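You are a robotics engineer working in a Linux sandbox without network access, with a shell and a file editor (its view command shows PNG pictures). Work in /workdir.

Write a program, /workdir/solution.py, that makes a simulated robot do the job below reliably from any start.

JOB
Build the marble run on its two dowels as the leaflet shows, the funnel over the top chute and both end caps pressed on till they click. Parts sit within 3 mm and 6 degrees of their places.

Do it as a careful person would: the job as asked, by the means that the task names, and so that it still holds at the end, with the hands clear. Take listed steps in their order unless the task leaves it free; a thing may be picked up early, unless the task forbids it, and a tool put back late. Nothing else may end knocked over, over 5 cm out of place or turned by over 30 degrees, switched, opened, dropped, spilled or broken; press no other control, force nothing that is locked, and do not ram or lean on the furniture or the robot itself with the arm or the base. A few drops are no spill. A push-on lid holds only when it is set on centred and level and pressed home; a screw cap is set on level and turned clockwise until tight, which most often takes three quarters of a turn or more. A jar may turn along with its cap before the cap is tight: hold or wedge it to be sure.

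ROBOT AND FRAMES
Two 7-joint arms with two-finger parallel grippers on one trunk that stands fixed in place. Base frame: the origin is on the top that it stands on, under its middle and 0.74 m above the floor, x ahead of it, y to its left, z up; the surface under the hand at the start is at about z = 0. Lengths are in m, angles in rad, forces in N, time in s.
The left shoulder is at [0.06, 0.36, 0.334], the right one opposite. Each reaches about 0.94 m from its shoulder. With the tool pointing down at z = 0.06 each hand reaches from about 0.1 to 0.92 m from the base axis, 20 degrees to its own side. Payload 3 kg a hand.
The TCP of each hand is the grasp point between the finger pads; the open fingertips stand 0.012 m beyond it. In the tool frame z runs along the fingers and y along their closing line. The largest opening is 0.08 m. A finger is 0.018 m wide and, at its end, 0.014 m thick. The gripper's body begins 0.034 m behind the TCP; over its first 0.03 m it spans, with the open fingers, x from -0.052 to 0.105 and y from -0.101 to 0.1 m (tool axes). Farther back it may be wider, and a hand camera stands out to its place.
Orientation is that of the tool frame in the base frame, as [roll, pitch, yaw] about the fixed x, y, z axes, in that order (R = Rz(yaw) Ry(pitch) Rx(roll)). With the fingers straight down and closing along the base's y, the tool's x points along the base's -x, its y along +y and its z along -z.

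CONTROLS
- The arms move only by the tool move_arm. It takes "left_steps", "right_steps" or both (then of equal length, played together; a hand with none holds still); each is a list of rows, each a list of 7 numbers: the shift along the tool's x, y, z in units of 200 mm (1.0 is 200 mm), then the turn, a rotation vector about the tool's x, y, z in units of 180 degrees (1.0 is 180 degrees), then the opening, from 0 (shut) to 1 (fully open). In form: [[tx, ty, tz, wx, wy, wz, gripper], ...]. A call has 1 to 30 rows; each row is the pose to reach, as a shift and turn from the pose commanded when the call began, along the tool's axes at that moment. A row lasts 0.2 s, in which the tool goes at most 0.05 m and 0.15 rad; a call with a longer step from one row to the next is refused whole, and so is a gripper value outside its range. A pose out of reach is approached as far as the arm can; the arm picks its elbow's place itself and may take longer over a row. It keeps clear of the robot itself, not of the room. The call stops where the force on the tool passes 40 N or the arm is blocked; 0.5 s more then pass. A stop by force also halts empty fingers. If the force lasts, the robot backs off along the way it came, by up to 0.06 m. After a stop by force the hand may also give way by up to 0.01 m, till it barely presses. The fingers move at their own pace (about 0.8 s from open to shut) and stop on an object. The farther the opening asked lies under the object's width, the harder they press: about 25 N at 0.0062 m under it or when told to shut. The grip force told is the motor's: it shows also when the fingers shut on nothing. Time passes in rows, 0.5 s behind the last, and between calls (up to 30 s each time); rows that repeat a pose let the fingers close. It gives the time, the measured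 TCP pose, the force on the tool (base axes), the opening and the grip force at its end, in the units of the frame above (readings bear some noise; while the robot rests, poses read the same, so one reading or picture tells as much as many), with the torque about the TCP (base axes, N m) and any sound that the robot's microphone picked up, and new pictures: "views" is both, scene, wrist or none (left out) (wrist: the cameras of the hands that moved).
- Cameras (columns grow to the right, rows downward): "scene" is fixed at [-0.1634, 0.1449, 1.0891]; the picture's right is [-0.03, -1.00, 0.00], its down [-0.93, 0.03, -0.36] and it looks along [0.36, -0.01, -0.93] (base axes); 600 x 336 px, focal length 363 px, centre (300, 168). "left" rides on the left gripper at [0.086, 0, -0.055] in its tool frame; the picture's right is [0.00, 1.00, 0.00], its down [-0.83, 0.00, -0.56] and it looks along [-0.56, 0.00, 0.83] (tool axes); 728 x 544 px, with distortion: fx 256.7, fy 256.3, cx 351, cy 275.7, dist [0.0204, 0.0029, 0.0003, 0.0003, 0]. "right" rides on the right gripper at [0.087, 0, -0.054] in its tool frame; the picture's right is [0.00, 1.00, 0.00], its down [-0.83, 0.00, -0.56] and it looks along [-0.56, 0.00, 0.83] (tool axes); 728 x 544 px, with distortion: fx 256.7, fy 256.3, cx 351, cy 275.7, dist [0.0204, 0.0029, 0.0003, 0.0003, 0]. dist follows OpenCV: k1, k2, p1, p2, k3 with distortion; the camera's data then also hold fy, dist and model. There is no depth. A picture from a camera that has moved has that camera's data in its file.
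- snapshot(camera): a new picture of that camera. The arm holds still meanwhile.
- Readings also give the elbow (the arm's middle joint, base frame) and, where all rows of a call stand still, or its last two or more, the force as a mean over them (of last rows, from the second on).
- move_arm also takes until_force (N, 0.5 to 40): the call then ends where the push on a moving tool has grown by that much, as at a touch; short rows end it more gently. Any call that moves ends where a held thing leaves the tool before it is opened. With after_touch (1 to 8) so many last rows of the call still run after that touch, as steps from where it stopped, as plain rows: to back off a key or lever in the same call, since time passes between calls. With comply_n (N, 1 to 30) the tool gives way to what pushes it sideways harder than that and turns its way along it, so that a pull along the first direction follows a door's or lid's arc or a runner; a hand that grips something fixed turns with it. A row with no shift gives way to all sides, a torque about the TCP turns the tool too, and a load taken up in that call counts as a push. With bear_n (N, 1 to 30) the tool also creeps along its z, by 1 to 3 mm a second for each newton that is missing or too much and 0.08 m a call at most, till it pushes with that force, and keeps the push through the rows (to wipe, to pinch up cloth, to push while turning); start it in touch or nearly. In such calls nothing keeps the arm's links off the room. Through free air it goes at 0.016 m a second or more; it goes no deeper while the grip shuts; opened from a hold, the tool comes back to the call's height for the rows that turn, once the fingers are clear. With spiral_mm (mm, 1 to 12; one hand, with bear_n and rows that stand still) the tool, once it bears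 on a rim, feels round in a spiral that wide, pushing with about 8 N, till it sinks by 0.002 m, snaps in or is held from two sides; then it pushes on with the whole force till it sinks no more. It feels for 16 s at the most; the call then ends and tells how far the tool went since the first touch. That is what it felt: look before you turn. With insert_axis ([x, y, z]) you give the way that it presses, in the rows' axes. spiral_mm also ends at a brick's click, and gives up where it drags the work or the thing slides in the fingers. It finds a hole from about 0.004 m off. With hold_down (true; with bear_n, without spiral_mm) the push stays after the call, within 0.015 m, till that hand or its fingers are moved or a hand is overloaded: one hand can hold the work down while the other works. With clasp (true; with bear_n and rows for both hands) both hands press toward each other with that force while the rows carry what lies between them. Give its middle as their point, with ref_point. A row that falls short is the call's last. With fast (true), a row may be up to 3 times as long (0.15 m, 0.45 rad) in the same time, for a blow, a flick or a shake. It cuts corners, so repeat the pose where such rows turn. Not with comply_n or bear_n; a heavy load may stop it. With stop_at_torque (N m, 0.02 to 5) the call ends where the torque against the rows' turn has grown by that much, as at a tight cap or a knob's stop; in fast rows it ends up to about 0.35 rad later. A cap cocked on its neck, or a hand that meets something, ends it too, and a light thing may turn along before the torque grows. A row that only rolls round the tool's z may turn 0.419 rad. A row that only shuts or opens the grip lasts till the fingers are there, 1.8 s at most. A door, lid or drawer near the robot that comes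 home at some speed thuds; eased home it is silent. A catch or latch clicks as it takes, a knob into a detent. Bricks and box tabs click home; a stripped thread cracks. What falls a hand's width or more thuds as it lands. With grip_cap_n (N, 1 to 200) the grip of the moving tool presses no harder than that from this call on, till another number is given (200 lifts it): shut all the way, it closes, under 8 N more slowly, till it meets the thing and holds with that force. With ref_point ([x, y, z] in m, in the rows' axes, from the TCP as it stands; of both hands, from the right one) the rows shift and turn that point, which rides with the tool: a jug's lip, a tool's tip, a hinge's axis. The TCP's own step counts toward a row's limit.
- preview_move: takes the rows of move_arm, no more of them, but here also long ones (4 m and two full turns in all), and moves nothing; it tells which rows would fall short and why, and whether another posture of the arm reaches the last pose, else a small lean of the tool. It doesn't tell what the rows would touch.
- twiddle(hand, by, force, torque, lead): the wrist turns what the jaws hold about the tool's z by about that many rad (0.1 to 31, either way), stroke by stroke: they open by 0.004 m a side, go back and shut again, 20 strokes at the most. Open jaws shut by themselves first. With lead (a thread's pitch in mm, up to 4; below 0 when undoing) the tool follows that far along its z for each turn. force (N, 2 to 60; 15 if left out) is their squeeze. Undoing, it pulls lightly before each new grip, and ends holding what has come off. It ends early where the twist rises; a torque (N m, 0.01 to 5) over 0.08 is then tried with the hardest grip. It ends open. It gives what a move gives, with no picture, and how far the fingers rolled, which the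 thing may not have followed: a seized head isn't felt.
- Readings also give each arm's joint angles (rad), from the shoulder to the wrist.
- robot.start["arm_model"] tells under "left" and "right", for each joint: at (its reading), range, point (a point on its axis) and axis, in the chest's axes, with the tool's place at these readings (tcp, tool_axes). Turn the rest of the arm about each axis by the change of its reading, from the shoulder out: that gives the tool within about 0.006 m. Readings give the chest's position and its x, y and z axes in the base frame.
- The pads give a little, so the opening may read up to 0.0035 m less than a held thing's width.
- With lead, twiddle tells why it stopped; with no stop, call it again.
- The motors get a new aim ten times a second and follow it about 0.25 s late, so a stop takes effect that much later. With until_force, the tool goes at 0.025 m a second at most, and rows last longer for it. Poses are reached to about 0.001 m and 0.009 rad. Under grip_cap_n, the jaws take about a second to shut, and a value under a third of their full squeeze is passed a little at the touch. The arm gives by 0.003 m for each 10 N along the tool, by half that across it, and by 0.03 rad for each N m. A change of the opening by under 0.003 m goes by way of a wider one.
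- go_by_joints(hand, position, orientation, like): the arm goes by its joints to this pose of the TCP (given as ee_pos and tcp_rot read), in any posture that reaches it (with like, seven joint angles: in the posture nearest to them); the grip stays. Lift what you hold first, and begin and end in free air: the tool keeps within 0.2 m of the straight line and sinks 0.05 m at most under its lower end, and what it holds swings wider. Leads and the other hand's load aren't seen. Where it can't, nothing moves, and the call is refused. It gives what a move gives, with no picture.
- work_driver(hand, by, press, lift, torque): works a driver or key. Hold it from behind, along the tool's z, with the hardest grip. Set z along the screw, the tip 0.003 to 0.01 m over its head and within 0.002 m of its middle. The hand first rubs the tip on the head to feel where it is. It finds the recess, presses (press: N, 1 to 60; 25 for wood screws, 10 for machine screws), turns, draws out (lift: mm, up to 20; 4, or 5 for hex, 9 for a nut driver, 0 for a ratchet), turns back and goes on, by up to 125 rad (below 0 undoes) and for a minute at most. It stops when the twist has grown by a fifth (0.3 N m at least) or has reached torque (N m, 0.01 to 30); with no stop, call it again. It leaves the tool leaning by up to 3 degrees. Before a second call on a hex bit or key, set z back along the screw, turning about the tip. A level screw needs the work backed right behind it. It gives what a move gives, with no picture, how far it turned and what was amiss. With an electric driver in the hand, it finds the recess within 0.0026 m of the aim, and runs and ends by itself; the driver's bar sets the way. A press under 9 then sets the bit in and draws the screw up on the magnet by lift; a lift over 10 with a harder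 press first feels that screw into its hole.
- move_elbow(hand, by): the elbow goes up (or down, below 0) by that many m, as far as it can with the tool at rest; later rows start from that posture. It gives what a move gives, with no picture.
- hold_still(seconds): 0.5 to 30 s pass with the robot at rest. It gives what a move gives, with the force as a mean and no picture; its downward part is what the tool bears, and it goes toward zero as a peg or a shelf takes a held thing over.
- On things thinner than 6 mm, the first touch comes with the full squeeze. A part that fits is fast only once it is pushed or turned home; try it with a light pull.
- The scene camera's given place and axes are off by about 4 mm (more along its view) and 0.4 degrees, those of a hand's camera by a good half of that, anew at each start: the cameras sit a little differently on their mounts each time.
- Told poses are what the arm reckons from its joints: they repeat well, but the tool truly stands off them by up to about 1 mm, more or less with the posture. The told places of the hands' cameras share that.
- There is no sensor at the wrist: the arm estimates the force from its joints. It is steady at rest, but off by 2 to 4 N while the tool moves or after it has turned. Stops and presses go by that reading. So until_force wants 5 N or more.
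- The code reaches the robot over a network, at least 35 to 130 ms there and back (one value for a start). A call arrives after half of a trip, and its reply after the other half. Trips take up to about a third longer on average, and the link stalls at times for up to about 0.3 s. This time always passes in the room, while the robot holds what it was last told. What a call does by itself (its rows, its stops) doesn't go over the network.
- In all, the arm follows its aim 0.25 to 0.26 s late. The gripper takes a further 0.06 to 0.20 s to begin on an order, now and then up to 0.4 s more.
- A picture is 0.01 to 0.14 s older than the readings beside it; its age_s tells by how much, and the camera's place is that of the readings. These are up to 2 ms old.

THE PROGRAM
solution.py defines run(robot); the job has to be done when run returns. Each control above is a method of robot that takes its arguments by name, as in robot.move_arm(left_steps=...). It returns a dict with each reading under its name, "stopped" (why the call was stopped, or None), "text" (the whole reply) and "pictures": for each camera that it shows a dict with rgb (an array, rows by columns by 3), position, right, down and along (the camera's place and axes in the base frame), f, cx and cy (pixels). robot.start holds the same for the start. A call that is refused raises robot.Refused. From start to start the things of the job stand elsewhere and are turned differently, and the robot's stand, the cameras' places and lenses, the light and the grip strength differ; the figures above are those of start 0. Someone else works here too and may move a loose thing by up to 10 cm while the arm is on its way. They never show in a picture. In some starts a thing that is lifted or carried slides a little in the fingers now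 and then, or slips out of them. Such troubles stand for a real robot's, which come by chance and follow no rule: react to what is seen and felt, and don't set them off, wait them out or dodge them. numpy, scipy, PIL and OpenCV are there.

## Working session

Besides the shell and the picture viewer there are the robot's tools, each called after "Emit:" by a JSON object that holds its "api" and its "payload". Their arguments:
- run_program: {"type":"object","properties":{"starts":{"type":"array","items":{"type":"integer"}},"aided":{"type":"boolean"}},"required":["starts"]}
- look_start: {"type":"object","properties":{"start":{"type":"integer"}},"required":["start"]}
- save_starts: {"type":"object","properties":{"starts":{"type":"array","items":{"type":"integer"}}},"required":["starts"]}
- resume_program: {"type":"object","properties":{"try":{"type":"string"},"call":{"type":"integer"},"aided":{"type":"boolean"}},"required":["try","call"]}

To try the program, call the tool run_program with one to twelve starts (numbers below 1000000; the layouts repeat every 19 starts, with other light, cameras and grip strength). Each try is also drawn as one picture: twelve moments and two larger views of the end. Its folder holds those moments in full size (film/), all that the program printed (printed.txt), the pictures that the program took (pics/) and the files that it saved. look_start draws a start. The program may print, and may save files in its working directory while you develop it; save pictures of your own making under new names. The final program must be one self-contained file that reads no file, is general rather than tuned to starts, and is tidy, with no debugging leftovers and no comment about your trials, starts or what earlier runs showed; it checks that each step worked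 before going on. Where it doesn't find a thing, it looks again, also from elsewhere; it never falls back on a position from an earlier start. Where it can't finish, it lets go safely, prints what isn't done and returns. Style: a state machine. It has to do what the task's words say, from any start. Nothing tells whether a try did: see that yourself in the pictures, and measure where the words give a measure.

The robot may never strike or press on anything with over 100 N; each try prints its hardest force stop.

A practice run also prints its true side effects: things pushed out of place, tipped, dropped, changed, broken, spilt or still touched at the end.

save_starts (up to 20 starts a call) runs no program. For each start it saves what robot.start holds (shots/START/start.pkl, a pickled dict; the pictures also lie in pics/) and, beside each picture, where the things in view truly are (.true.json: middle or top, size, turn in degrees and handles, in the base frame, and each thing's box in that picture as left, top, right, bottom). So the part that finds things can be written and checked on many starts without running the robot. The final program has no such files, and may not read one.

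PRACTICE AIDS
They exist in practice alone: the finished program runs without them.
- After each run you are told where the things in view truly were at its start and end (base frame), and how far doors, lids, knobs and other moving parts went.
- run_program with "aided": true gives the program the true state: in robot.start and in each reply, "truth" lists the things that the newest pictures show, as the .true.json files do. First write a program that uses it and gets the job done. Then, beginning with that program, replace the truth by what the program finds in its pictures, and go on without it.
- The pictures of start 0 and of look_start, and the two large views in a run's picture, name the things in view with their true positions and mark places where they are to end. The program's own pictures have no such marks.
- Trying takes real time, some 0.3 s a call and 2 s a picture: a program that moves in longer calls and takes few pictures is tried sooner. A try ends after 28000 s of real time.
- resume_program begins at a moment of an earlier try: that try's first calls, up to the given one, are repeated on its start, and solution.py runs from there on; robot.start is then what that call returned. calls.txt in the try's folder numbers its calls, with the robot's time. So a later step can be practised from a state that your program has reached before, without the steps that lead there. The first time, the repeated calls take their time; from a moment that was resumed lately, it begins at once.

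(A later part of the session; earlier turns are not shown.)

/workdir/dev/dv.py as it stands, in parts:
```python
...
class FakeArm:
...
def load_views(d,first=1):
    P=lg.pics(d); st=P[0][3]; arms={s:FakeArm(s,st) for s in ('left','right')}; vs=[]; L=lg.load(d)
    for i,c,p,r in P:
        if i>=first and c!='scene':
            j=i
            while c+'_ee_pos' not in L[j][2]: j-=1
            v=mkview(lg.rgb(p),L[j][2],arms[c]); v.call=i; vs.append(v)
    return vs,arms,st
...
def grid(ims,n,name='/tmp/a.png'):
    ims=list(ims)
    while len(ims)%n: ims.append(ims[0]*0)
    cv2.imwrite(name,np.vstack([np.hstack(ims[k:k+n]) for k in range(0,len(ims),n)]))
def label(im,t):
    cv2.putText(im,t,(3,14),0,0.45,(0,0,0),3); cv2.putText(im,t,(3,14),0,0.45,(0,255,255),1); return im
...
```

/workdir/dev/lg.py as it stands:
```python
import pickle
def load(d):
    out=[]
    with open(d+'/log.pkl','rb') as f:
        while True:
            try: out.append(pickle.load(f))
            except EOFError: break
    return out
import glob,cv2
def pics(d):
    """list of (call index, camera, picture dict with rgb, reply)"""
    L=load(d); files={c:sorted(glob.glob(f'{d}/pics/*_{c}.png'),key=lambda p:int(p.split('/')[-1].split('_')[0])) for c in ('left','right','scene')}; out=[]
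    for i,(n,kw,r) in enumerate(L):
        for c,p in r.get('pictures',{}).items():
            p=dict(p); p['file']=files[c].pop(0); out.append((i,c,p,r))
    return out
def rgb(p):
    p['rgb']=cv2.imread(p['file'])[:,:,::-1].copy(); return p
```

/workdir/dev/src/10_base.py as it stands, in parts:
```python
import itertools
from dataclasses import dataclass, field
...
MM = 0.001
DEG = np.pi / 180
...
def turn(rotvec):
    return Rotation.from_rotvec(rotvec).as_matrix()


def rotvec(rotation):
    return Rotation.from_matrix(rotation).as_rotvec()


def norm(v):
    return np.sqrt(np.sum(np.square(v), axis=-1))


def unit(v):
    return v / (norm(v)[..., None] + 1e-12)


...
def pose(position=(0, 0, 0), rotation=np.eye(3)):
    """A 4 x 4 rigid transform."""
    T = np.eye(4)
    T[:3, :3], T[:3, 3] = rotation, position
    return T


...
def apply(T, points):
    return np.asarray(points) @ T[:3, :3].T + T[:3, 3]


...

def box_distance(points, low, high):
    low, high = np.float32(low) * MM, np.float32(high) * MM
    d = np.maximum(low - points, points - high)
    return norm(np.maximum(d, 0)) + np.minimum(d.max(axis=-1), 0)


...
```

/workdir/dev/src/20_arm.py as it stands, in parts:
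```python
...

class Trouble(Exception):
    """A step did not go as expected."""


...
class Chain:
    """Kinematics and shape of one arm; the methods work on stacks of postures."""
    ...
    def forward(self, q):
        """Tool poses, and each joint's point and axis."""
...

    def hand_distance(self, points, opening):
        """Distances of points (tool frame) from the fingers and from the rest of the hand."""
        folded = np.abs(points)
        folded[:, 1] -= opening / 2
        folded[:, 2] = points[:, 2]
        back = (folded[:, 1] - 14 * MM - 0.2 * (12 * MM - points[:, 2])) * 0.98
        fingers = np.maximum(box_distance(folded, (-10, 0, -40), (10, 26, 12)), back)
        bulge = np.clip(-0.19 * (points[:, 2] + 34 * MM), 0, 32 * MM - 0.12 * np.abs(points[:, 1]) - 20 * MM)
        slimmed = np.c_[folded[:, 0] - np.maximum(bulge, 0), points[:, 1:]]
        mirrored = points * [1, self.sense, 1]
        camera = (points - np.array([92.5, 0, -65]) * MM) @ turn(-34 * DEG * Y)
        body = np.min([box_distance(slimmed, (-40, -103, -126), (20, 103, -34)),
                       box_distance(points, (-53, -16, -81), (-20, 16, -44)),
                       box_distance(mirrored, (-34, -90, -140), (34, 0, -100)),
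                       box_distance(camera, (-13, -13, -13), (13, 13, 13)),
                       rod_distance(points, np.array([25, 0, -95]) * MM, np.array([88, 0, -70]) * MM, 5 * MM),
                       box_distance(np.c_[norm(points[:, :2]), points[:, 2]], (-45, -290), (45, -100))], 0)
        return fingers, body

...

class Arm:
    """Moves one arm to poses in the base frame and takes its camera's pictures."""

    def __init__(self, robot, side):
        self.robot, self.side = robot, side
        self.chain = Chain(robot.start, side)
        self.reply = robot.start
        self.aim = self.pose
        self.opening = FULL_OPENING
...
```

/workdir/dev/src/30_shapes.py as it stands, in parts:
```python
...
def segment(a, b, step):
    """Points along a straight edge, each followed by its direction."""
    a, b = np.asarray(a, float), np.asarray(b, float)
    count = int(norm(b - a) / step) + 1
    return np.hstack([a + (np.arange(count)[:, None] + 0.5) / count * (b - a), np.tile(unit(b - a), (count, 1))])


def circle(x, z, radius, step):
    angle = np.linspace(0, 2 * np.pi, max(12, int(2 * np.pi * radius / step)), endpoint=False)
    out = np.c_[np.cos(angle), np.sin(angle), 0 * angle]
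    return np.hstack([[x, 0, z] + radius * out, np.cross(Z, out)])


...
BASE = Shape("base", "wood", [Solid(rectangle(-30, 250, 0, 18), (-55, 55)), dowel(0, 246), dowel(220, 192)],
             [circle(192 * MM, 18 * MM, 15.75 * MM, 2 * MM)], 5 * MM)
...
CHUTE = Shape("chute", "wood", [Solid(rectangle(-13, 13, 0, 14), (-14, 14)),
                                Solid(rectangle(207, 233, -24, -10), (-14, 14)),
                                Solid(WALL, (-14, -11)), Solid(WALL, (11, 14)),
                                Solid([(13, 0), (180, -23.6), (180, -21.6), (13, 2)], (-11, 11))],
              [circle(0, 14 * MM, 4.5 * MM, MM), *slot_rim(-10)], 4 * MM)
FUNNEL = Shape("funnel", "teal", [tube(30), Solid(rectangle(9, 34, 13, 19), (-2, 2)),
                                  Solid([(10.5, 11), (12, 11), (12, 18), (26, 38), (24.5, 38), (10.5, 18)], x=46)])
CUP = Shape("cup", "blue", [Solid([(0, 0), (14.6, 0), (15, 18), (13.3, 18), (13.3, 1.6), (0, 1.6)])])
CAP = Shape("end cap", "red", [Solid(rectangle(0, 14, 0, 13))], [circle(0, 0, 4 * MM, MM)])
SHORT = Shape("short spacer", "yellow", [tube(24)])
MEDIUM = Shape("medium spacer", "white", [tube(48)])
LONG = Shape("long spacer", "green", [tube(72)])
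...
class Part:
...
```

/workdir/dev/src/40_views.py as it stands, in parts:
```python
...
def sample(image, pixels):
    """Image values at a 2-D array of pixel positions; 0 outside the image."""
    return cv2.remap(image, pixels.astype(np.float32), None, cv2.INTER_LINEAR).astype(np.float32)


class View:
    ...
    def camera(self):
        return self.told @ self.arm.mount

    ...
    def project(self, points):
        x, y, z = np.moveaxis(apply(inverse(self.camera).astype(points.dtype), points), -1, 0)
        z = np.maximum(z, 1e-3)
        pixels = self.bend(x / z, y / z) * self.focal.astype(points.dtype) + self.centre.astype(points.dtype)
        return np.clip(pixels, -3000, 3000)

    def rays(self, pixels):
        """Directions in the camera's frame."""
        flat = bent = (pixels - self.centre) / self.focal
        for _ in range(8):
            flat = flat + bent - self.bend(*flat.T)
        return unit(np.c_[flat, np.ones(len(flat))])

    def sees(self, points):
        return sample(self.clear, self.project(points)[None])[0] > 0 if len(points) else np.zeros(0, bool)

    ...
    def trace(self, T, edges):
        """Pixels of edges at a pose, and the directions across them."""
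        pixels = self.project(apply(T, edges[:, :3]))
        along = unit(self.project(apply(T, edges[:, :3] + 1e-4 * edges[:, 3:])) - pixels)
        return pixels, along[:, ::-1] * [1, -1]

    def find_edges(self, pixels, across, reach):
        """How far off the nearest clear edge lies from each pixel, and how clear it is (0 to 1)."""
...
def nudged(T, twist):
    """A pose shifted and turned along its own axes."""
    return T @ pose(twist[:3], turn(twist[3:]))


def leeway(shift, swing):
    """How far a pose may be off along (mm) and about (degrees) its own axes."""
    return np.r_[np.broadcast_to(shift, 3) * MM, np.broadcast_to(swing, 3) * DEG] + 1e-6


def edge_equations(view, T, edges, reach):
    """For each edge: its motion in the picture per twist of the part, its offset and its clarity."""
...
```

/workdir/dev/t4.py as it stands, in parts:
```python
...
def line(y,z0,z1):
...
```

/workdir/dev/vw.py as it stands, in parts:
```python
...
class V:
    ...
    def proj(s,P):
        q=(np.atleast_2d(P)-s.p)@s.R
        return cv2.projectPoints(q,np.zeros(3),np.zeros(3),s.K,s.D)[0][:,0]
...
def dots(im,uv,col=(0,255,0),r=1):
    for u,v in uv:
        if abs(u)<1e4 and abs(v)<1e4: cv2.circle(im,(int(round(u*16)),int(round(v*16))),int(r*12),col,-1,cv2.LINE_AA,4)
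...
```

```bash
cd /workdir/dev; sed -i 's/Solid(WALL, (-14, -11)), Solid(WALL, (11, 14))/Solid(WALL, (-14, -10.4)), Solid(WALL, (10.4, 14))/; s/(180, -21.6), (13, 2)\], (-11, 11))/(180, -20.2), (13, 3.5)], (-10.4, 10.4))/' src/30_shapes.py
cat >> dv.py <<'E'
def rundir(k): return glob.glob(f'{_here}/../runs/0[01][089]_start{k+19}')[0]
def truth_of(d):
    out={}
    for n,kw,r in lg.load(d):
        for t in r.get('truth') or []:
            if 'centre' in t: out.setdefault((t['name'],tuple(t['centre'])),t)
    return list(out.values())
def layout(k):
    f=f'{_here}/layouts.pkl'
    if not os.path.exists(f):
        import json
        L=[]
        for j in range(19):
            T={(t['name'],tuple(t['centre'])):t for t in truth_of(rundir(j))}
            L.append(list(T.values()))
        pickle.dump(L,open(f,'wb'))
    return pickle.load(open(f,'rb'))[k%19]
KIND={'catch cup':CUP,'short spacer':SHORT,'medium spacer':MEDIUM,'long spacer':LONG,'marble chute':CHUTE,'marble funnel':FUNNEL,'red end cap':CAP,'marble run base':BASE}
def true_part(t):
    s=KIND[t['name']]; R=turn(t['yaw']*DEG*Z)@turn(t['tilt']*DEG*Y*(-1 if s is CHUTE else 1))
    return Part(s,pose(np.array(t['centre'])-R@s.middle,R))
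def true_parts(k): return [true_part(t) for t in layout(k) if t['name'] in KIND]
E
python -c "
from dv import *
for k in range(19):
    P=true_parts(k); o=[]
    for p in P:
        m=p.middle; d=[norm(m[:2]-c) for c in ([.06,.36],[.06,-.36],[0,0])]
        if min(d[:2])<.235 or d[2]<.15: o.append(f'{p.shape.name[:6]}{(m[:2]*1000).astype(int)}:{min(d)*1000:.0f}')
    print(k,len(P),*o)
print({t['name'] for k in range(19) for t in layout(k)})
print([ (t['name'],t['centre'],t['size']) for t in layout(9) if t['name'] not in KIND])
import json
st=pickle.load(open('../shots/11/start.pkl','rb'))
for s in ('left','right'):
    c=Chain(st,s); print(c.sense); T,p,a=c.forward(np.array([[0,0,0,1.57,0,1.57,0]])); print(np.c_[p[0]*1000,a[0]]); print(T[0])
"
```

```text
0 14 cup[ 94 -13]:95
1 14 funnel[ 222 -219]:215
2 14 funnel[129 -65]:144
3 14 cup[256 334]:198 short [193 288]:151 short [201 328]:145 end ca[212 405]:159 end ca[200 241]:184
4 14 medium[ 196 -242]:180 short [ 143 -223]:160 chute[185 194]:208
5 14
6 14 short [ 230 -217]:222 chute[276 426]:226
7 14 long s[ 135 -196]:180
8 14 medium[ 148 -212]:172
9 14 cup[174 212]:187 medium[ 236 -215]:228 short [108 -84]:137
10 14 funnel[ 154 -207]:180 end ca[119  40]:126
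11 14 short [254 295]:205 short [245 409]:191 long s[220 190]:233 long s[195 291]:152
12 14 cup[123  21]:125 long s[ 113 -135]:176
13 14 cup[117  13]:118
14 14 end ca[132  31]:136
15 14 funnel[ 148 -195]:187 end ca[127  72]:146
16 14 cup[247 384]:189 short [141 -32]:145 chute[257 466]:224 end ca[252 265]:214 end ca[206 189]:225
17 14 short [ 195 -226]:190
18 14 chute[282 401]:227 long s[ 232 -252]:203
{'catch cup', 'chute rest', 'marble run leaflet', 'marble run base', 'peg soccer leaflet', 'red peg player', 'medium spacer', 'spacer rack', 'long rail', 'long spacer', 'short spacer', 'team stand', 'white goal', 'soccer pitch', 'marble funnel', 'end rail', 'marble chute', 'red end cap'}
[('marble run leaflet', [0.579, 0.095, 0.133], [0.42, 0.193, 0.265]), ('chute rest', [0.3, 0.324, 0.022], [0.13, 0.26, 0.044]), ('spacer rack', [0.315, -0.127, 0.015], [0.104, 0.28, 0.029]), ('long rail', [0.315, -0.259, 0.027], [0.3, 0.006, 0.043]), ('long rail', [0.315, -0.293, 0.027], [0.3, 0.006, 0.043]), ('end rail', [0.315, -0.327, 0.02], [0.2, 0.006, 0.032])]
-1.0
[[ 60.   360.   334.1    0.     0.    -1.  ]
 [ 60.   360.   334.1   -0.     1.     0.  ]
 [ 60.06 360.02 650.16   0.     0.    -1.  ]
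 [142.5  360.02 650.16  -0.     1.     0.  ]
 [526.47 360.09 732.97  -1.    -0.    -0.  ]
 [526.47 360.09 732.97  -0.     1.     0.  ]
 [614.62 360.09 626.11  -0.    -0.     1.  ]]
[[-1.   -0.    0.    0.61]
 [-0.    1.    0.    0.36]
 [-0.    0.   -1.    0.53]
 [ 0.    0.    0.    1.  ]]
1.0
[[  60.   -360.    334.1     0.      0.      1.  ]
 [  60.   -360.    334.1    -0.      1.      0.  ]
 [  59.95 -359.98  650.11   -0.     -0.      1.  ]
 [ 142.48 -359.96  650.11   -0.      1.      0.  ]
 [ 526.37 -360.03  732.96    1.      0.      0.  ]
 [ 526.37 -360.03  732.96   -0.      1.      0.  ]
 [ 614.59 -359.99  626.09    0.      0.     -1.  ]]
[[-1.   -0.    0.    0.61]
 [-0.    1.    0.   -0.36]
 [-0.    0.   -1.    0.53]
 [ 0.    0.    0.    1.  ]]
```

```bash
cd /workdir/dev; cat > src/50_calibrate.py <<'E'


# ------------------------------------------------------------------ camera mounts

def match_features(views):
    """Rows of two view numbers and the two rays along which they see the same spot."""
    finder, matcher, found = cv2.SIFT_create(1500, contrastThreshold=0.015), cv2.BFMatcher(), []
    for view in views:
        spots, looks = finder.detectAndCompute(cv2.cvtColor(view.rgb, cv2.COLOR_RGB2GRAY),
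                                               cv2.erode(view.clear, None, iterations=8))
        found.append((view.rays(cv2.KeyPoint_convert(spots) - 0.25), looks))
    return np.array([(i, j, *found[i][0][best.queryIdx], *found[j][0][best.trainIdx])
                     for i, j in itertools.combinations(range(len(views)), 2)
                     for best, second in matcher.knnMatch(found[i][1], found[j][1], k=2)
                     if best.distance < 0.75 * second.distance])


def calibrate_by_features(arm, views):
    """Set the camera's mount so that rays to the same spot meet."""
    matches, told = match_features(views), np.array([view.told for view in views])

    def misses(twist):
        first, second = (told @ nudged(np.eye(4), twist))[matches[:, :2].astype(int).T]
        base_line = second[:, :3, 3] - first[:, :3, 3]
        a = np.einsum("nij,nj->ni", first[:, :3, :3], matches[:, 2:5])
        b = np.einsum("nij,nj->ni", second[:, :3, :3], matches[:, 5:8])
        across_a, across_b = np.cross(base_line, a), np.cross(base_line, b)
        angles = np.sum(across_a * b, 1) / np.hypot(norm(across_a), norm(across_b))
        return np.r_[angles * views[0].focal[0], 0.2 * twist / leeway(3, 0.3)]

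    matches = matches[np.abs(misses(np.zeros(6))[:-6]) < 12]
    twist = np.zeros(6)
    for scale in (3, 0.6):
        twist = least_squares(misses, twist, loss="cauchy", f_scale=scale, x_scale=1e-3).x
    arm.mount = nudged(np.eye(4), twist)
E
cat > t5.py <<'E'
from dv import *
M={}; ims=[]
for k in range(19):
    vs,arms,st=load_views(rundir(k)); o=f'{k}'
    for s,a in arms.items():
        w=[v for v in vs if v.arm is a]
        if not w: continue
        t=time.time(); calibrate_by_features(a,w); M[k,s]=a.mount
        tb=[p for p in true_parts(k) if p.shape is BASE][0]; b=fit(tb,w,leeway(3,(0,0,1)))
        o+=f' | {np.r_[a.mount[:3,3],rotvec(a.mount[:3,:3])].round(4)*1000} base {(b.middle-tb.middle).round(4)*1000} {b.score:.2f}'
        v=w[0]; g=np.stack(np.broadcast_arrays(9,np.arange(30,70,.2)[None],np.arange(-20,25,.2)[:,None]),-1)*MM
        ims.append(label(np.clip(sample(np.mean([u.rgb for u in w],0).astype(np.uint8),v.project(apply(v.tool,g)))[:,:,::-1]*2,0,255).astype(np.uint8).copy(),f'{k}{s[0]}'))
        ims[-1][::50,:,1]=200; ims[-1][:,::50,1]=200
    print(o,round(time.time()-t,1))
pickle.dump(M,open('mounts.pkl','wb')); grid(ims[:24],8)
E
python t5.py
```

```text
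0 | [ 0.1  1.7 -4.5 -5.4  0.7  0. ] base [-0.2  0.3  3.5] 0.58 | [-0.1  1.7 -0.2  1.   0.9  1.7] base [ 0.2  0.2 -0.2] 0.64 0.6
1 | [-0.1  0.5  0.1 -0.8 -0.7  1.7] base [-0.4  1.  -2.2] 0.57 | [ 1.9  2.3  3.  -1.6 -1.7  1.1] base [0.7 0.5 0.3] 0.65 0.5
2 | [ 1.5  0.6 -4.1  0.5  1.3 -2.7] base [1.1 1.8 3.5] 0.55 | [-1.5  1.4 -0.6  1.7  0.4 -3.2] base [1.  0.7 0.8] 0.65 0.5
3 | [-0.9 -0.4  9.7  2.7 -0.4  3.5] base [-0.6 -1.2 -8.4] 0.66 | [-1.5  0.3  3.2 -1.2 -1.5  1.5] base [1.  0.8 0.3] 0.71 0.5
4 | [-0.8  1.9  0.1  0.6  1.1  0.5] base [-0.5  0.5  1.6] 0.59 | [-1.  -3.3  4.7 -4.4 -0.8 -3.4] base [ 0.3  0.1 -2.1] 0.62 0.5
5 | [-1.7  1.2  0.4 -2.1  5.  -0.2] base [-0.2 -1.1 -1.8] 0.66 | [-1.8 -1.4  4.5  1.1  1.6  1.7] base [-0.8  0.5 -2.5] 0.66 0.5
6 | [ 1.  -1.3  2.5 -0.5 -0.4  2.7] base [ 0.3  1.1 -1.6] 0.63 | [-0.3 -2.5 -1.7 -2.5 -4.9  1.1] base [ 0.5  0.9 -0.8] 0.64 0.5
7 | [-0.3  3.4 -9.1 -0.6  1.8  2.2] base [0.5 1.3 8.4] 0.63 | [ 4.2  2.2  3.6 -7.1  4.1  3.9] base [0.9 0.2 1.1] 0.64 0.5
8 | [ 1.2 -0.4 -0.9  0.3  3.1  1.5] base [0.2 0.  0.7] 0.55 | [ 2.  -0.5  4.3  2.5  0.4 -0.5] base [-0.1  0.1 -1. ] 0.67 0.5
9 | [-0.4  1.  -3.6 -9.9 -0.9 -0.9] base [-0.2  0.  -0.4] 0.70 0.5
10 | [ 0.8 -1.2 -0.9 -4.8 -2.9  4.6] base [-0.2  0.3  0.3] 0.62 | [ 1.4  1.1  1.4  3.5 -5.5 -1.1] base [-0.9 -0.7 -0.4] 0.64 0.6
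11 0.6
12 | [ 1.2  1.3 -2.3  2.8 -3.3 -2.6] base [-0.1  1.1  2.3] 0.59 | [ 0.5  0.   0.7 -1.3 -3.4 -3.8] base [ 0.4  0.9 -0.3] 0.62 0.6
13 | [ 1.3  0.4 -1.6  2.4  0.2  0.3] base [-1.6 -1.   0.5] 0.63 | [-1.4 -1.2 -1.5 -7.1  1.6  0.6] base [-0.3  0.2 -0.1] 0.68 0.6
14 | [ 0.8  1.4 -1.1 -1.9 -1.5  5.9] base [-0.4  0.7  0.7] 0.63 | [-0.  -0.7 -0.9  1.1  1.6  1.6] base [-0.4  0.7 -0.3] 0.59 0.6
15 | [ 0.4  0.4 -5.  -0.4 -0.1  1.6] base [0.2 0.5 2.9] 0.54 | [-0.6  0.2 -2.3 -4.  -0.5  0.9] base [ 0.  -0.1  0.7] 0.70 0.5
16 | [ 1.6  4.5 -0.9 -0.8  0.5  3.3] base [ 0.7 -0.   2.5] 0.58 | [-1.   0.1  5.3 -2.4  0.2  4. ] base [ 0.3 -0.1  0.9] 0.73 0.5
17 | [ 0.2  0.9  6.7 -0.9 -0.7 -3.9] base [-0.3 -0.6 -4.1] 0.58 | [ 0.1  1.8  1.6 -4.  -2.4 -0.5] base [-0.   1.3 -0.4] 0.73 0.5
18 | [ 0.1  3.  -8.9  4.3  3.9  0.1] base [0.8 1.3 4.6] 0.55 | [ 0.9  3.  -0.6  2.7 -4.3 -2.3] base [ 0.5 -0.3  1.2] 0.63 0.6
```

View /tmp/a.png

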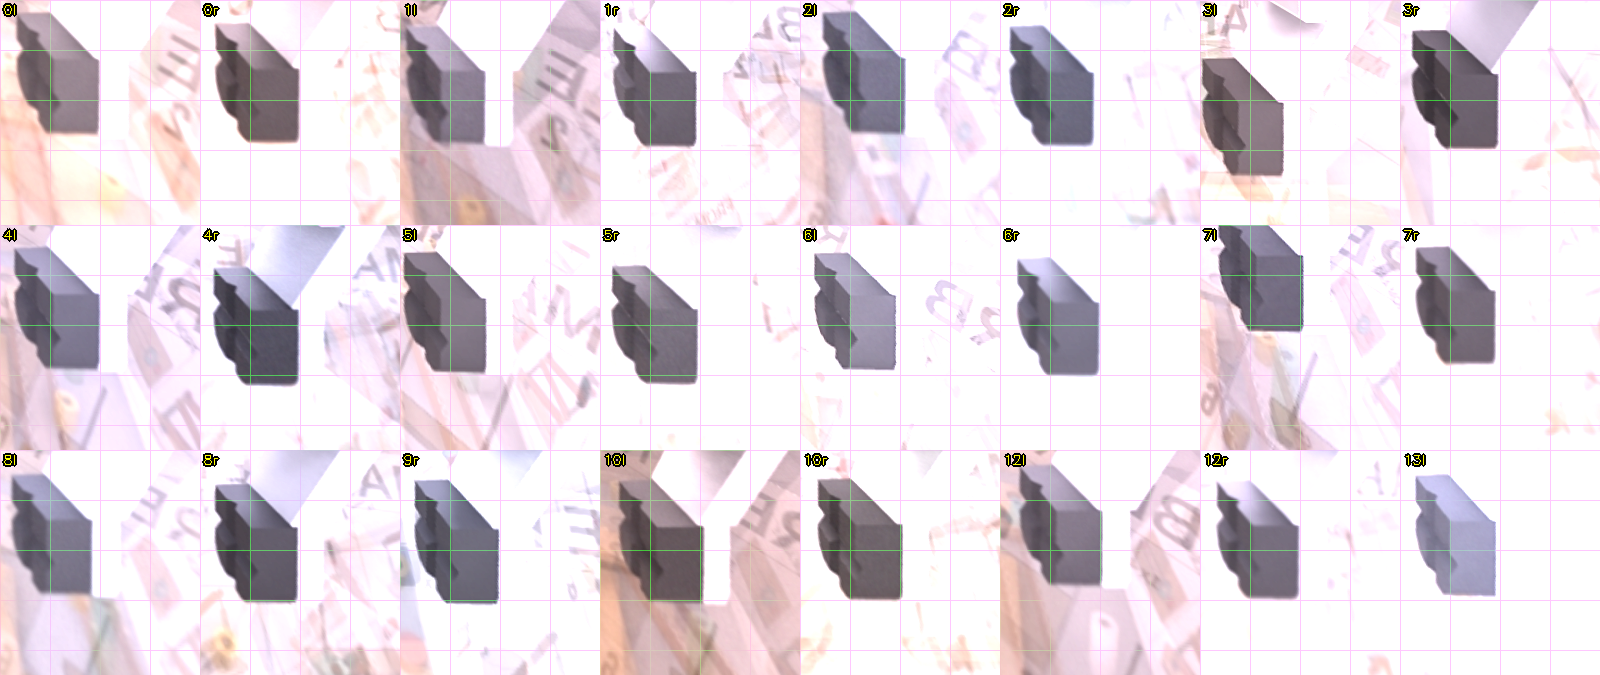

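```bash
cd /workdir/dev; cat > src/50_calibrate.py <<'E'


# ------------------------------------------------------------------ camera mounts

FINGERTIP_OUTLINE = np.array([(9, 1, 9.5), (9, 9.5, 9.5), (9, 9.5, -5.5), (-9, 9.5, -5.5), (-9, 1, -5.5)]) * MM


def match_features(views):
    """Rows of two view numbers and the two rays along which they see the same spot."""
    finder, matcher, found = cv2.SIFT_create(1500, contrastThreshold=0.015), cv2.BFMatcher(), []
    for view in views:
        spots, looks = finder.detectAndCompute(cv2.cvtColor(view.rgb, cv2.COLOR_RGB2GRAY),
                                               cv2.erode(view.clear, None, iterations=8))
        found.append((view.rays(cv2.KeyPoint_convert(spots) - 0.25), looks))
    return np.array([(i, j, *found[i][0][best.queryIdx], *found[j][0][best.trainIdx])
                     for i, j in itertools.combinations(range(len(views)), 2)
                     for best, second in matcher.knnMatch(found[i][1], found[j][1], k=2)
                     if best.distance < 0.75 * second.distance])


def ray_misses(views, matches):
    """By how many pixels the matched rays miss each other."""
    first, second = np.array([view.camera for view in views])[matches[:, :2].astype(int).T]
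    base_line = second[:, :3, 3] - first[:, :3, 3]
    a = np.einsum("nij,nj->ni", first[:, :3, :3], matches[:, 2:5])
    b = np.einsum("nij,nj->ni", second[:, :3, :3], matches[:, 5:8])
    across_a, across_b = np.cross(base_line, a), np.cross(base_line, b)
    return views[0].focal[0] * np.sum(across_a * b, 1) / np.hypot(norm(across_a), norm(across_b))


def calibrate(arm, views):
    """Set the camera's mount so that rays to one spot meet and the black fingertips show where they are."""
    matches = match_features(views)
    matches = matches[np.abs(ray_misses(views, matches)) < 12]
    still = copy.copy(views[0])
    still.rgb = np.mean([view.rgb for view in views], 0).astype(np.uint8)
    corners = [(FINGERTIP_OUTLINE + still.width / 2 * Y) * [1, side, 1] for side in (1, -1)]
    edges = np.vstack([segment(a, b, 0.6 * MM)[2:-2] for line in corners for a, b in zip(line, line[1:])])

    def misses(twist):
        arm.mount = nudged(np.eye(4), twist)
        moved = np.sum((still.project(apply(still.tool, edges[:, :3])) - pixels) * across, 1)
        return np.r_[0.5 * ray_misses(views, matches), clarity * (moved - offsets), 0.2 * twist / leeway(3, 0.3)]

    twist = np.zeros(6)
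    for reach in (9, 5, 2.5, 1.5):
        pixels, across = still.trace(still.tool, edges)
        offsets, clarity = still.find_edges(pixels, across, reach)
        twist = least_squares(misses, twist, loss="cauchy", f_scale=reach / 3, x_scale=1e-3).x
        arm.mount = nudged(np.eye(4), twist)
E
sed -i 's/^import itertools/import copy\nimport itertools/' src/10_base.py
cat > t6.py <<'E'
from dv import *
R=[]; M={}
for k in range(19):
    vs,arms,st=load_views(rundir(k))
    for s,a in arms.items():
        w=[v for v in vs if v.arm is a]
        if not w: continue
        m=match_features(w); m=m[abs(ray_misses(w,m))<12]; tp=[p for p in true_parts(k) if p.shape in (BASE,SHORT,CAP,LONG) and p.pose[2,2]>.99]; x=np.zeros(6)
        for reach in (4,2.5,1.5):
            E=[]
            for v in w:
                e=np.vstack([np.c_[apply(p.pose,q[:,:3]),q[:,3:]@p.pose[:3,:3].T] for p in tp for q in [v.edges(p)]]); px,ac=v.trace(np.eye(4),e); E.append((v,e,px,ac,*v.find_edges(px,ac,reach)))
            def f(x):
                a.mount=nudged(np.eye(4),x)
                return np.concatenate([ray_misses(w,m)]+[c*(np.sum((v.project(e[:,:3])-px)*ac,1)-o) for v,e,px,ac,o,c in E])
            x=least_squares(f,x,loss='cauchy',f_scale=reach/3,x_scale=1e-3).x; f(x)
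        M[k,s]=x
        still=copy.copy(w[0]); still.rgb=np.mean([v.rgb for v in w],0).astype(np.uint8); row=[]
        for side in (1,-1):
            c=(FINGERTIP_OUTLINE+still.width/2*Y)*[1,side,1]
            for j,ax in enumerate((2,1,1,0)):
                q=edge_equations(still,still.tool,segment(c[j],c[j+1],.6*MM)[2:-2],4); row.append(np.median(q[:,6]/q[:,ax])/MM*(side if ax==1 else 1))
        R.append((s=='left',*row))
R=np.array(R); pickle.dump(M,open('mounts.pkl','wb'))
for s in (1,0): r=R[R[:,0]==s,1:]; print(np.median(r,0),r.std(0))
print(np.std(list(M.values()),0)*1000,np.mean(list(M.values()),0)*1000)
E
python t6.py
```

```text
[-0.3  -0.03 -0.44  0.24 -0.38 -0.37 -1.06 -0.99] [1.26 0.68 1.02 2.15 1.17 0.43 1.1  1.8 ]
[-0.12  0.1  -0.68  0.3  -0.19 -0.77 -1.44  0.23] [0.38 0.37 0.59 0.77 0.34 0.43 0.55 0.72]
[1.29 1.16 2.49 3.15 2.47 2.54] [ 0.06  0.53 -0.05 -1.    0.15  0.18]
```

```bash
cd /workdir/dev; sed -i 's/^FINGERTIP_OUTLINE = .*/FINGERTIP_OUTLINE = np.array([(9, 1, 9.3), (9, 9.2, 9.3), (9, 9.2, -5.2), (-9, 9, -5.2), (-9, 1, -5.2)]) * MM/' src/50_calibrate.py
cat > t5.py <<'E'
from dv import *
M={}; ims=[]; D={'left':[],'right':[]}
for k in range(19):
    vs,arms,st=load_views(rundir(k)); o=f'{k}'
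    for s,a in arms.items():
        w=[v for v in vs if v.arm is a]
        if not w: continue
        t=time.time(); calibrate(a,w); M[k,s]=a.mount
        tb=[p for p in true_parts(k) if p.shape is BASE][0]; b=fit(tb,w,leeway(3,(0,0,1))); D[s].append((b.middle-tb.middle)*1000)
        v=w[0]; g=np.stack(np.broadcast_arrays(9,np.arange(30,60,.2)[None],np.arange(-20,15,.2)[:,None]),-1)*MM
        ims.append(label(np.clip(sample(np.mean([u.rgb for u in w],0).astype(np.uint8),v.project(apply(v.tool,g)))[:,:,::-1]*2,0,255).astype(np.uint8).copy(),f'{k}{s[0]}'))
        ims[-1][::50,:,1]=200; ims[-1][:,::50,1]=200
for s in D: print(s,np.mean(D[s],0),np.std(D[s],0),np.abs(D[s]).max(0))
pickle.dump(M,open('mounts.pkl','wb')); grid(ims,9)
E
python t5.py
```

```text
left [-0.06  0.27  0.28] [0.55 0.58 0.63] [1.6  1.4  1.45]
right [0.27 0.15 0.86] [0.48 0.46 0.47] [1.12 1.04 1.92]
```

```bash
cd /workdir/dev; cat >> dv.py <<'E'
def survey_views(k):
    vs,arms,st=load_views(rundir(k)); M=pickle.load(open(_here+'/mounts.pkl','rb'))
    for s,a in arms.items(): a.mount=M.get((k,s),np.eye(4))
    return vs,arms,st
E
cat > t7.py <<'E'
from dv import *
def grey(v):
    px=v.rgb[::6,::6][v.clear[::6,::6]>0].astype(np.float32)+1
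    g=np.median(v.rgb[-30:,::6].reshape(-1,3),0); g0=g
    for r in (0.2,0.12,0.08):
        c=np.log(px/g); g=np.median(px[np.ptp(c,axis=1)<r],0)
    return g,g0
S={}; G=[]; ims=[]
for k in range(19):
    vs,arms,st=survey_views(k)
    for v in vs:
        g,g0=grey(v); G.append(np.r_[g,g0])
        for p in true_parts(k):
            if p.shape is FUNNEL: pts={'teal':circle(0,.02,.007,.002)[:,:3]}
            elif p.shape is CHUTE: pts={'block':np.vstack([circle(0,.014,.009,.004),circle(.22,-.01,.01,.004)])[:,:3],'chute':p.shape.body[:30]}
            else: pts={p.shape.colour:(p.shape.body[:30]-p.shape.middle)*.85+p.shape.middle}
            for n,q in pts.items():
                q=apply(p.pose,q); q=q[v.sees(q)]
                if len(q): S.setdefault(n,[]).append(sample(v.rgb,v.project(q)[None])[0]/g)
        S.setdefault('all',[]).append(v.rgb[:300:30,::30].reshape(-1,3)/g)
print(np.percentile(G,[0,5,50,95,100],axis=0))
im=np.full((500,1500,3),255,np.uint8)
col=dict(all=(200,200,200),wood=(100,160,210),block=(255,0,255),chute=(0,70,160),yellow=(0,210,230),red=(0,0,255),green=(0,160,0),teal=(160,160,0),blue=(255,0,0),white=(0,0,0))
for n in col:
    h=cv2.cvtColor(np.vstack(S[n])[None].astype(np.float32),cv2.COLOR_RGB2HSV)[0]; h[:,0]=(h[:,0]+60)%360-60
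    print(n,*np.percentile(h,[10,25,50,75,90],axis=0).T)
    for a,b,c in h[np.random.permutation(len(h))[:5000]]: cv2.circle(im,(int((a+40)*5),int(499-b*499)),1,col[n],-1)
cv2.imwrite('/tmp/a.png',im)
E
python t7.py
```

```text
[[ 99.   89.   91.  107.  103.  110. ]
 [108.  101.  111.8 131.4 119.  125.7]
 [142.  134.  148.  203.  188.  207. ]
 [178.3 169.  189.6 253.  245.6 255. ]
 [196.  189.  219.  255.  255.  255. ]]
all [ -3.56  26.07  47.91 182.71 221.35] [0.01 0.02 0.04 0.14 0.4 ] [0.61 0.78 0.99 1.2  1.41]
wood [31.38 32.47 33.73 35.37 37.17] [0.32 0.34 0.36 0.39 0.42] [1.06 1.17 1.28 1.39 1.51]
block [31.52 32.8  34.43 36.53 38.92] [0.27 0.31 0.34 0.38 0.4 ] [1.14 1.25 1.35 1.46 1.58]
chute [21.35 23.51 26.68 31.21 34.75] [0.33 0.37 0.42 0.68 0.79] [0.51 0.66 0.81 1.04 1.33]
yellow [40.2  41.93 43.5  44.72 46.06] [0.6  0.65 0.69 0.73 0.79] [0.62 0.82 1.06 1.29 1.44]
red [0.69 1.55 2.26 2.83 3.35] [0.52 0.57 0.61 0.66 0.68] [0.94 1.14 1.23 1.35 1.47]
green [125.3  130.37 134.07 136.2  137.98] [0.36 0.41 0.44 0.46 0.48] [0.41 0.5  0.62 0.76 0.88]
teal [164.99 169.06 171.21 172.74 174.31] [0.41 0.47 0.52 0.56 0.62] [0.5  0.71 0.89 1.04 1.18]
blue [217.11 218.24 219.38 220.9  222.64] [0.42 0.5  0.58 0.66 0.75] [0.38 0.48 0.59 0.75 0.89]
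white [27.23 31.96 37.75 47.8  68.03] [0.04 0.06 0.08 0.1  0.14] [0.76 0.94 1.14 1.36 1.56]
```

View /tmp/a.png

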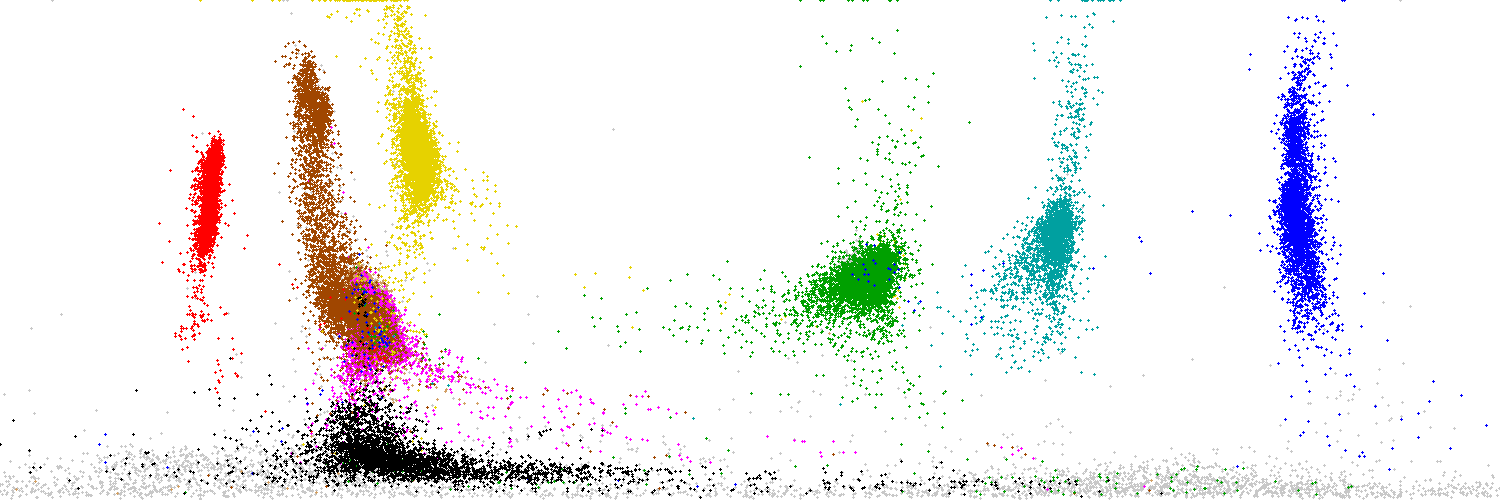

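```bash
cd /workdir/dev; cat > t8.py <<'E'
from dv import *
import sys
def sweep(views, frame, size, depths):
    cell=2*MM; n=(np.array(size)/cell/8).astype(int)
    u,v=np.meshgrid(*[(np.arange(k)*8+3.5)*cell for k in n]); big=tuple(n*8)
    greys=[]
    for w in views:
        g=np.sqrt(w.rgb.mean(2,dtype=np.float32)); greys.append(cv2.GaussianBlur(g,None,0.7))
    best=np.zeros(big[::-1],np.float32); where=best.copy()
    for d in depths:
        P=apply(frame,np.stack([u,v,0*u+d],-1)).astype(np.float32)
        total,squares,count=np.zeros((3,*best.shape),np.float32)
        for w,g in zip(views,greys):
            px=w.project(P); facing=unit(w.camera[:3,3]-P)@frame[:3,2]; wt=cv2.resize(np.clip((facing-0.45)*4,0,1).astype(np.float32),big)
            px=cv2.resize(px,big); wt*=cv2.remap(w.clear,px,None,cv2.INTER_NEAREST)
            a=cv2.remap(g,px,None,cv2.INTER_LINEAR); a-=cv2.blur(a,(5,5)); a*=wt/np.sqrt(cv2.blur(a*a,(7,7))+0.15**2)
            total+=a; squares+=a*a; count+=wt
        agree=cv2.blur((total*total-squares)/np.maximum(count*(count-1),6),(5,5))
        where[agree>best]=d; best=np.maximum(best,agree)
    j,i=np.nonzero(best>TH)
    return apply(frame,np.c_[i*cell,j*cell,where[j,i]])
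TH=0.4; ims=[]
for k in (0,3,4,12):
    vs,arms,st=survey_views(k); t=time.time()
    A=sweep(vs,pose([0,-.5,0]),(.75,1.35),np.arange(0,120,3)*MM); B=sweep(vs,pose([.4,-.5,0],turn(-60*DEG*Y)),(.34,1.35),np.arange(0,-170,-3)*MM)
    print(time.time()-t); P=np.vstack([A,B]); P=P[np.argsort(P[:,2])]
    H=np.zeros((400,700),np.uint8); H[399-(P[:,0]/.002).astype(int).clip(0,399),699-((P[:,1]+.5)/.002+.5).astype(int)]=np.clip(P[:,2]*2000+10,1,255)
    im=cv2.applyColorMap(H,cv2.COLORMAP_TURBO); im[H==0]=0; ims.append(im)
grid(ims,2)
E
python t8.py
```

```text
2.5344398021698
2.198322057723999
2.3344993591308594
2.2014241218566895
```

View /tmp/a.png

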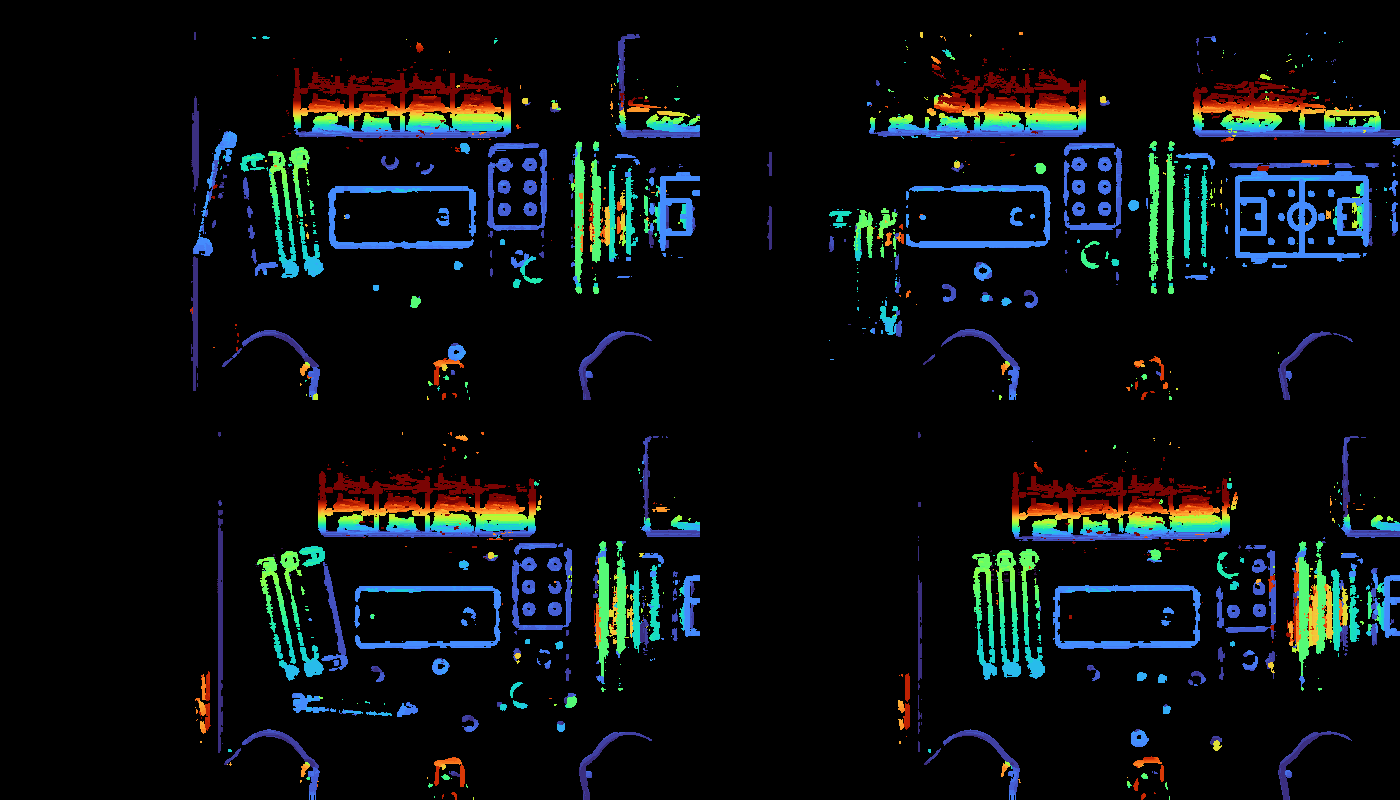

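```bash
cd /workdir/dev; python - <<'E'
s=open('src/20_arm.py').read()
a=s.index("    def hand_distance("); b=s.index("class Arm:")
s=s[:a]+'''    def links(self, q):
        """Middles of the balls that wrap the links, from the shoulder to the wrist."""
        _, joints, axes = self.forward(q)
        shoulder, upper, elbow, wrist = (joints[:, i] for i in (1, 2, 3, 5))
        inward, back = self.sense * axes[:, 5], -self.sense * axes[:, 4]
        return np.stack([shoulder + s * axes[:, 1] for s in (-0.075, -0.035, 0, 0.035, 0.075)]
                        + [shoulder + s * (upper - shoulder) for s in (0.25, 0.5, 0.75)]
                        + [elbow + s * axes[:, 3] for s in (-0.06, 0, 0.06)]
                        + [wrist + b * back + s * inward for b, s in
                           ((0.33, 0), (0.27, 0), (0.21, 0.01), (0.14, 0.04), (0.07, 0.06), (0, 0.075), (0, 0.04), (0, 0))]
                        + [(wrist + joints[:, 6]) / 2], 1)


'''+s[b:]
s=s.replace('''

class Trouble(''','''LINK_RADIUS = 0.056


def box_skin(low, high, step=6):
    """Points on the faces of a box given in mm."""
    ticks = [np.linspace(a, b, int(np.ceil((b - a) / step)) + 1) for a, b in zip(low, high)]
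    points = np.stack(np.meshgrid(*ticks), -1).reshape(-1, 3)
    return points[((points == low) | (points == high)).any(1)] * MM


def hand_skin():
    """Points on the palm, the wrist and the camera, in the tool frame."""
    palm = box_skin((-20, -103, -104), (20, 103, -34), 7)
    palm[:, 0] *= 1 + np.clip(-9.5 * (palm[:, 2] + 34 * MM), 0, 0.6 - 3.5 * np.abs(palm[:, 1]))
    wrist = np.array([(45 * np.cos(a), 45 * np.sin(a), z) for a in np.arange(36) * 10 * DEG
                      for z in (-104, -115, -130, -150, -175, -200, -230, -260, -290)]) * MM
    camera = box_skin((-13, -13, -13), (13, 13, 13)) @ turn(34 * DEG * Y) + np.array([92.5, 0, -65]) * MM
    stalk = box_skin((0, -5, -5), (65, 5, 5)) @ turn(21 * DEG * Y) + np.array([25, 0, -95]) * MM
    return np.vstack([palm, wrist, camera, stalk, box_skin((-54, -16, -81), (-30, 16, -44)),
                      box_skin((-33, -89, -136), (33, 89, -102), 12)])


HAND = hand_skin()
FINGER = box_skin((-9.5, 0, -34), (9.5, 14, 12), 4)
FINGER[:, 1] *= np.interp(FINGER[:, 2] / MM, (-34, -5), (1.9, 1))


def fingers(opening):
    return np.vstack([(FINGER + opening / 2 * Y) * [1, side, 1] for side in (1, -1)])


class Trouble(''',1)
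open('src/20_arm.py','w').write(s)
s=open('src/10_base.py').read(); s=s[:s.index("\n\ndef box_distance")]; open('src/10_base.py','w').write(s)
E
cat > t9.py <<'E'
from dv import *
import vw
print(len(HAND),len(FINGER)); ims=[]
for k in (1,6,9,12):
    st=pickle.load(open(f'../shots/{k}/start.pkl','rb')); v=vw.V(st['pictures']['scene']); im=cv2.resize(v.rgb[:,:,::-1],None,fx=1.33,fy=1.33)
    for s in ('left','right'):
        a=FakeArm(s,st)
        for c in a.chain.links(a.joints[None])[0]:
            d=unit(c-v.p); x=unit(np.cross(d,Z)); y=np.cross(d,x); t=np.linspace(0,6.28,40)[:,None]
            if (c-v.p)@v.R[:,2]>.1: cv2.polylines(im,[(v.proj(c+LINK_RADIUS*(np.cos(t)*x+np.sin(t)*y))*1.33).astype(np.int32)],True,(0,200,0),1)
        vw.dots(im,v.proj(apply(a.pose,np.vstack([HAND[::5],fingers(.08)[::3]])))*1.33,(0,0,255),.3)
    ims.append(im)
grid(ims,2)
E
python t9.py
```

```text
2154 258
```

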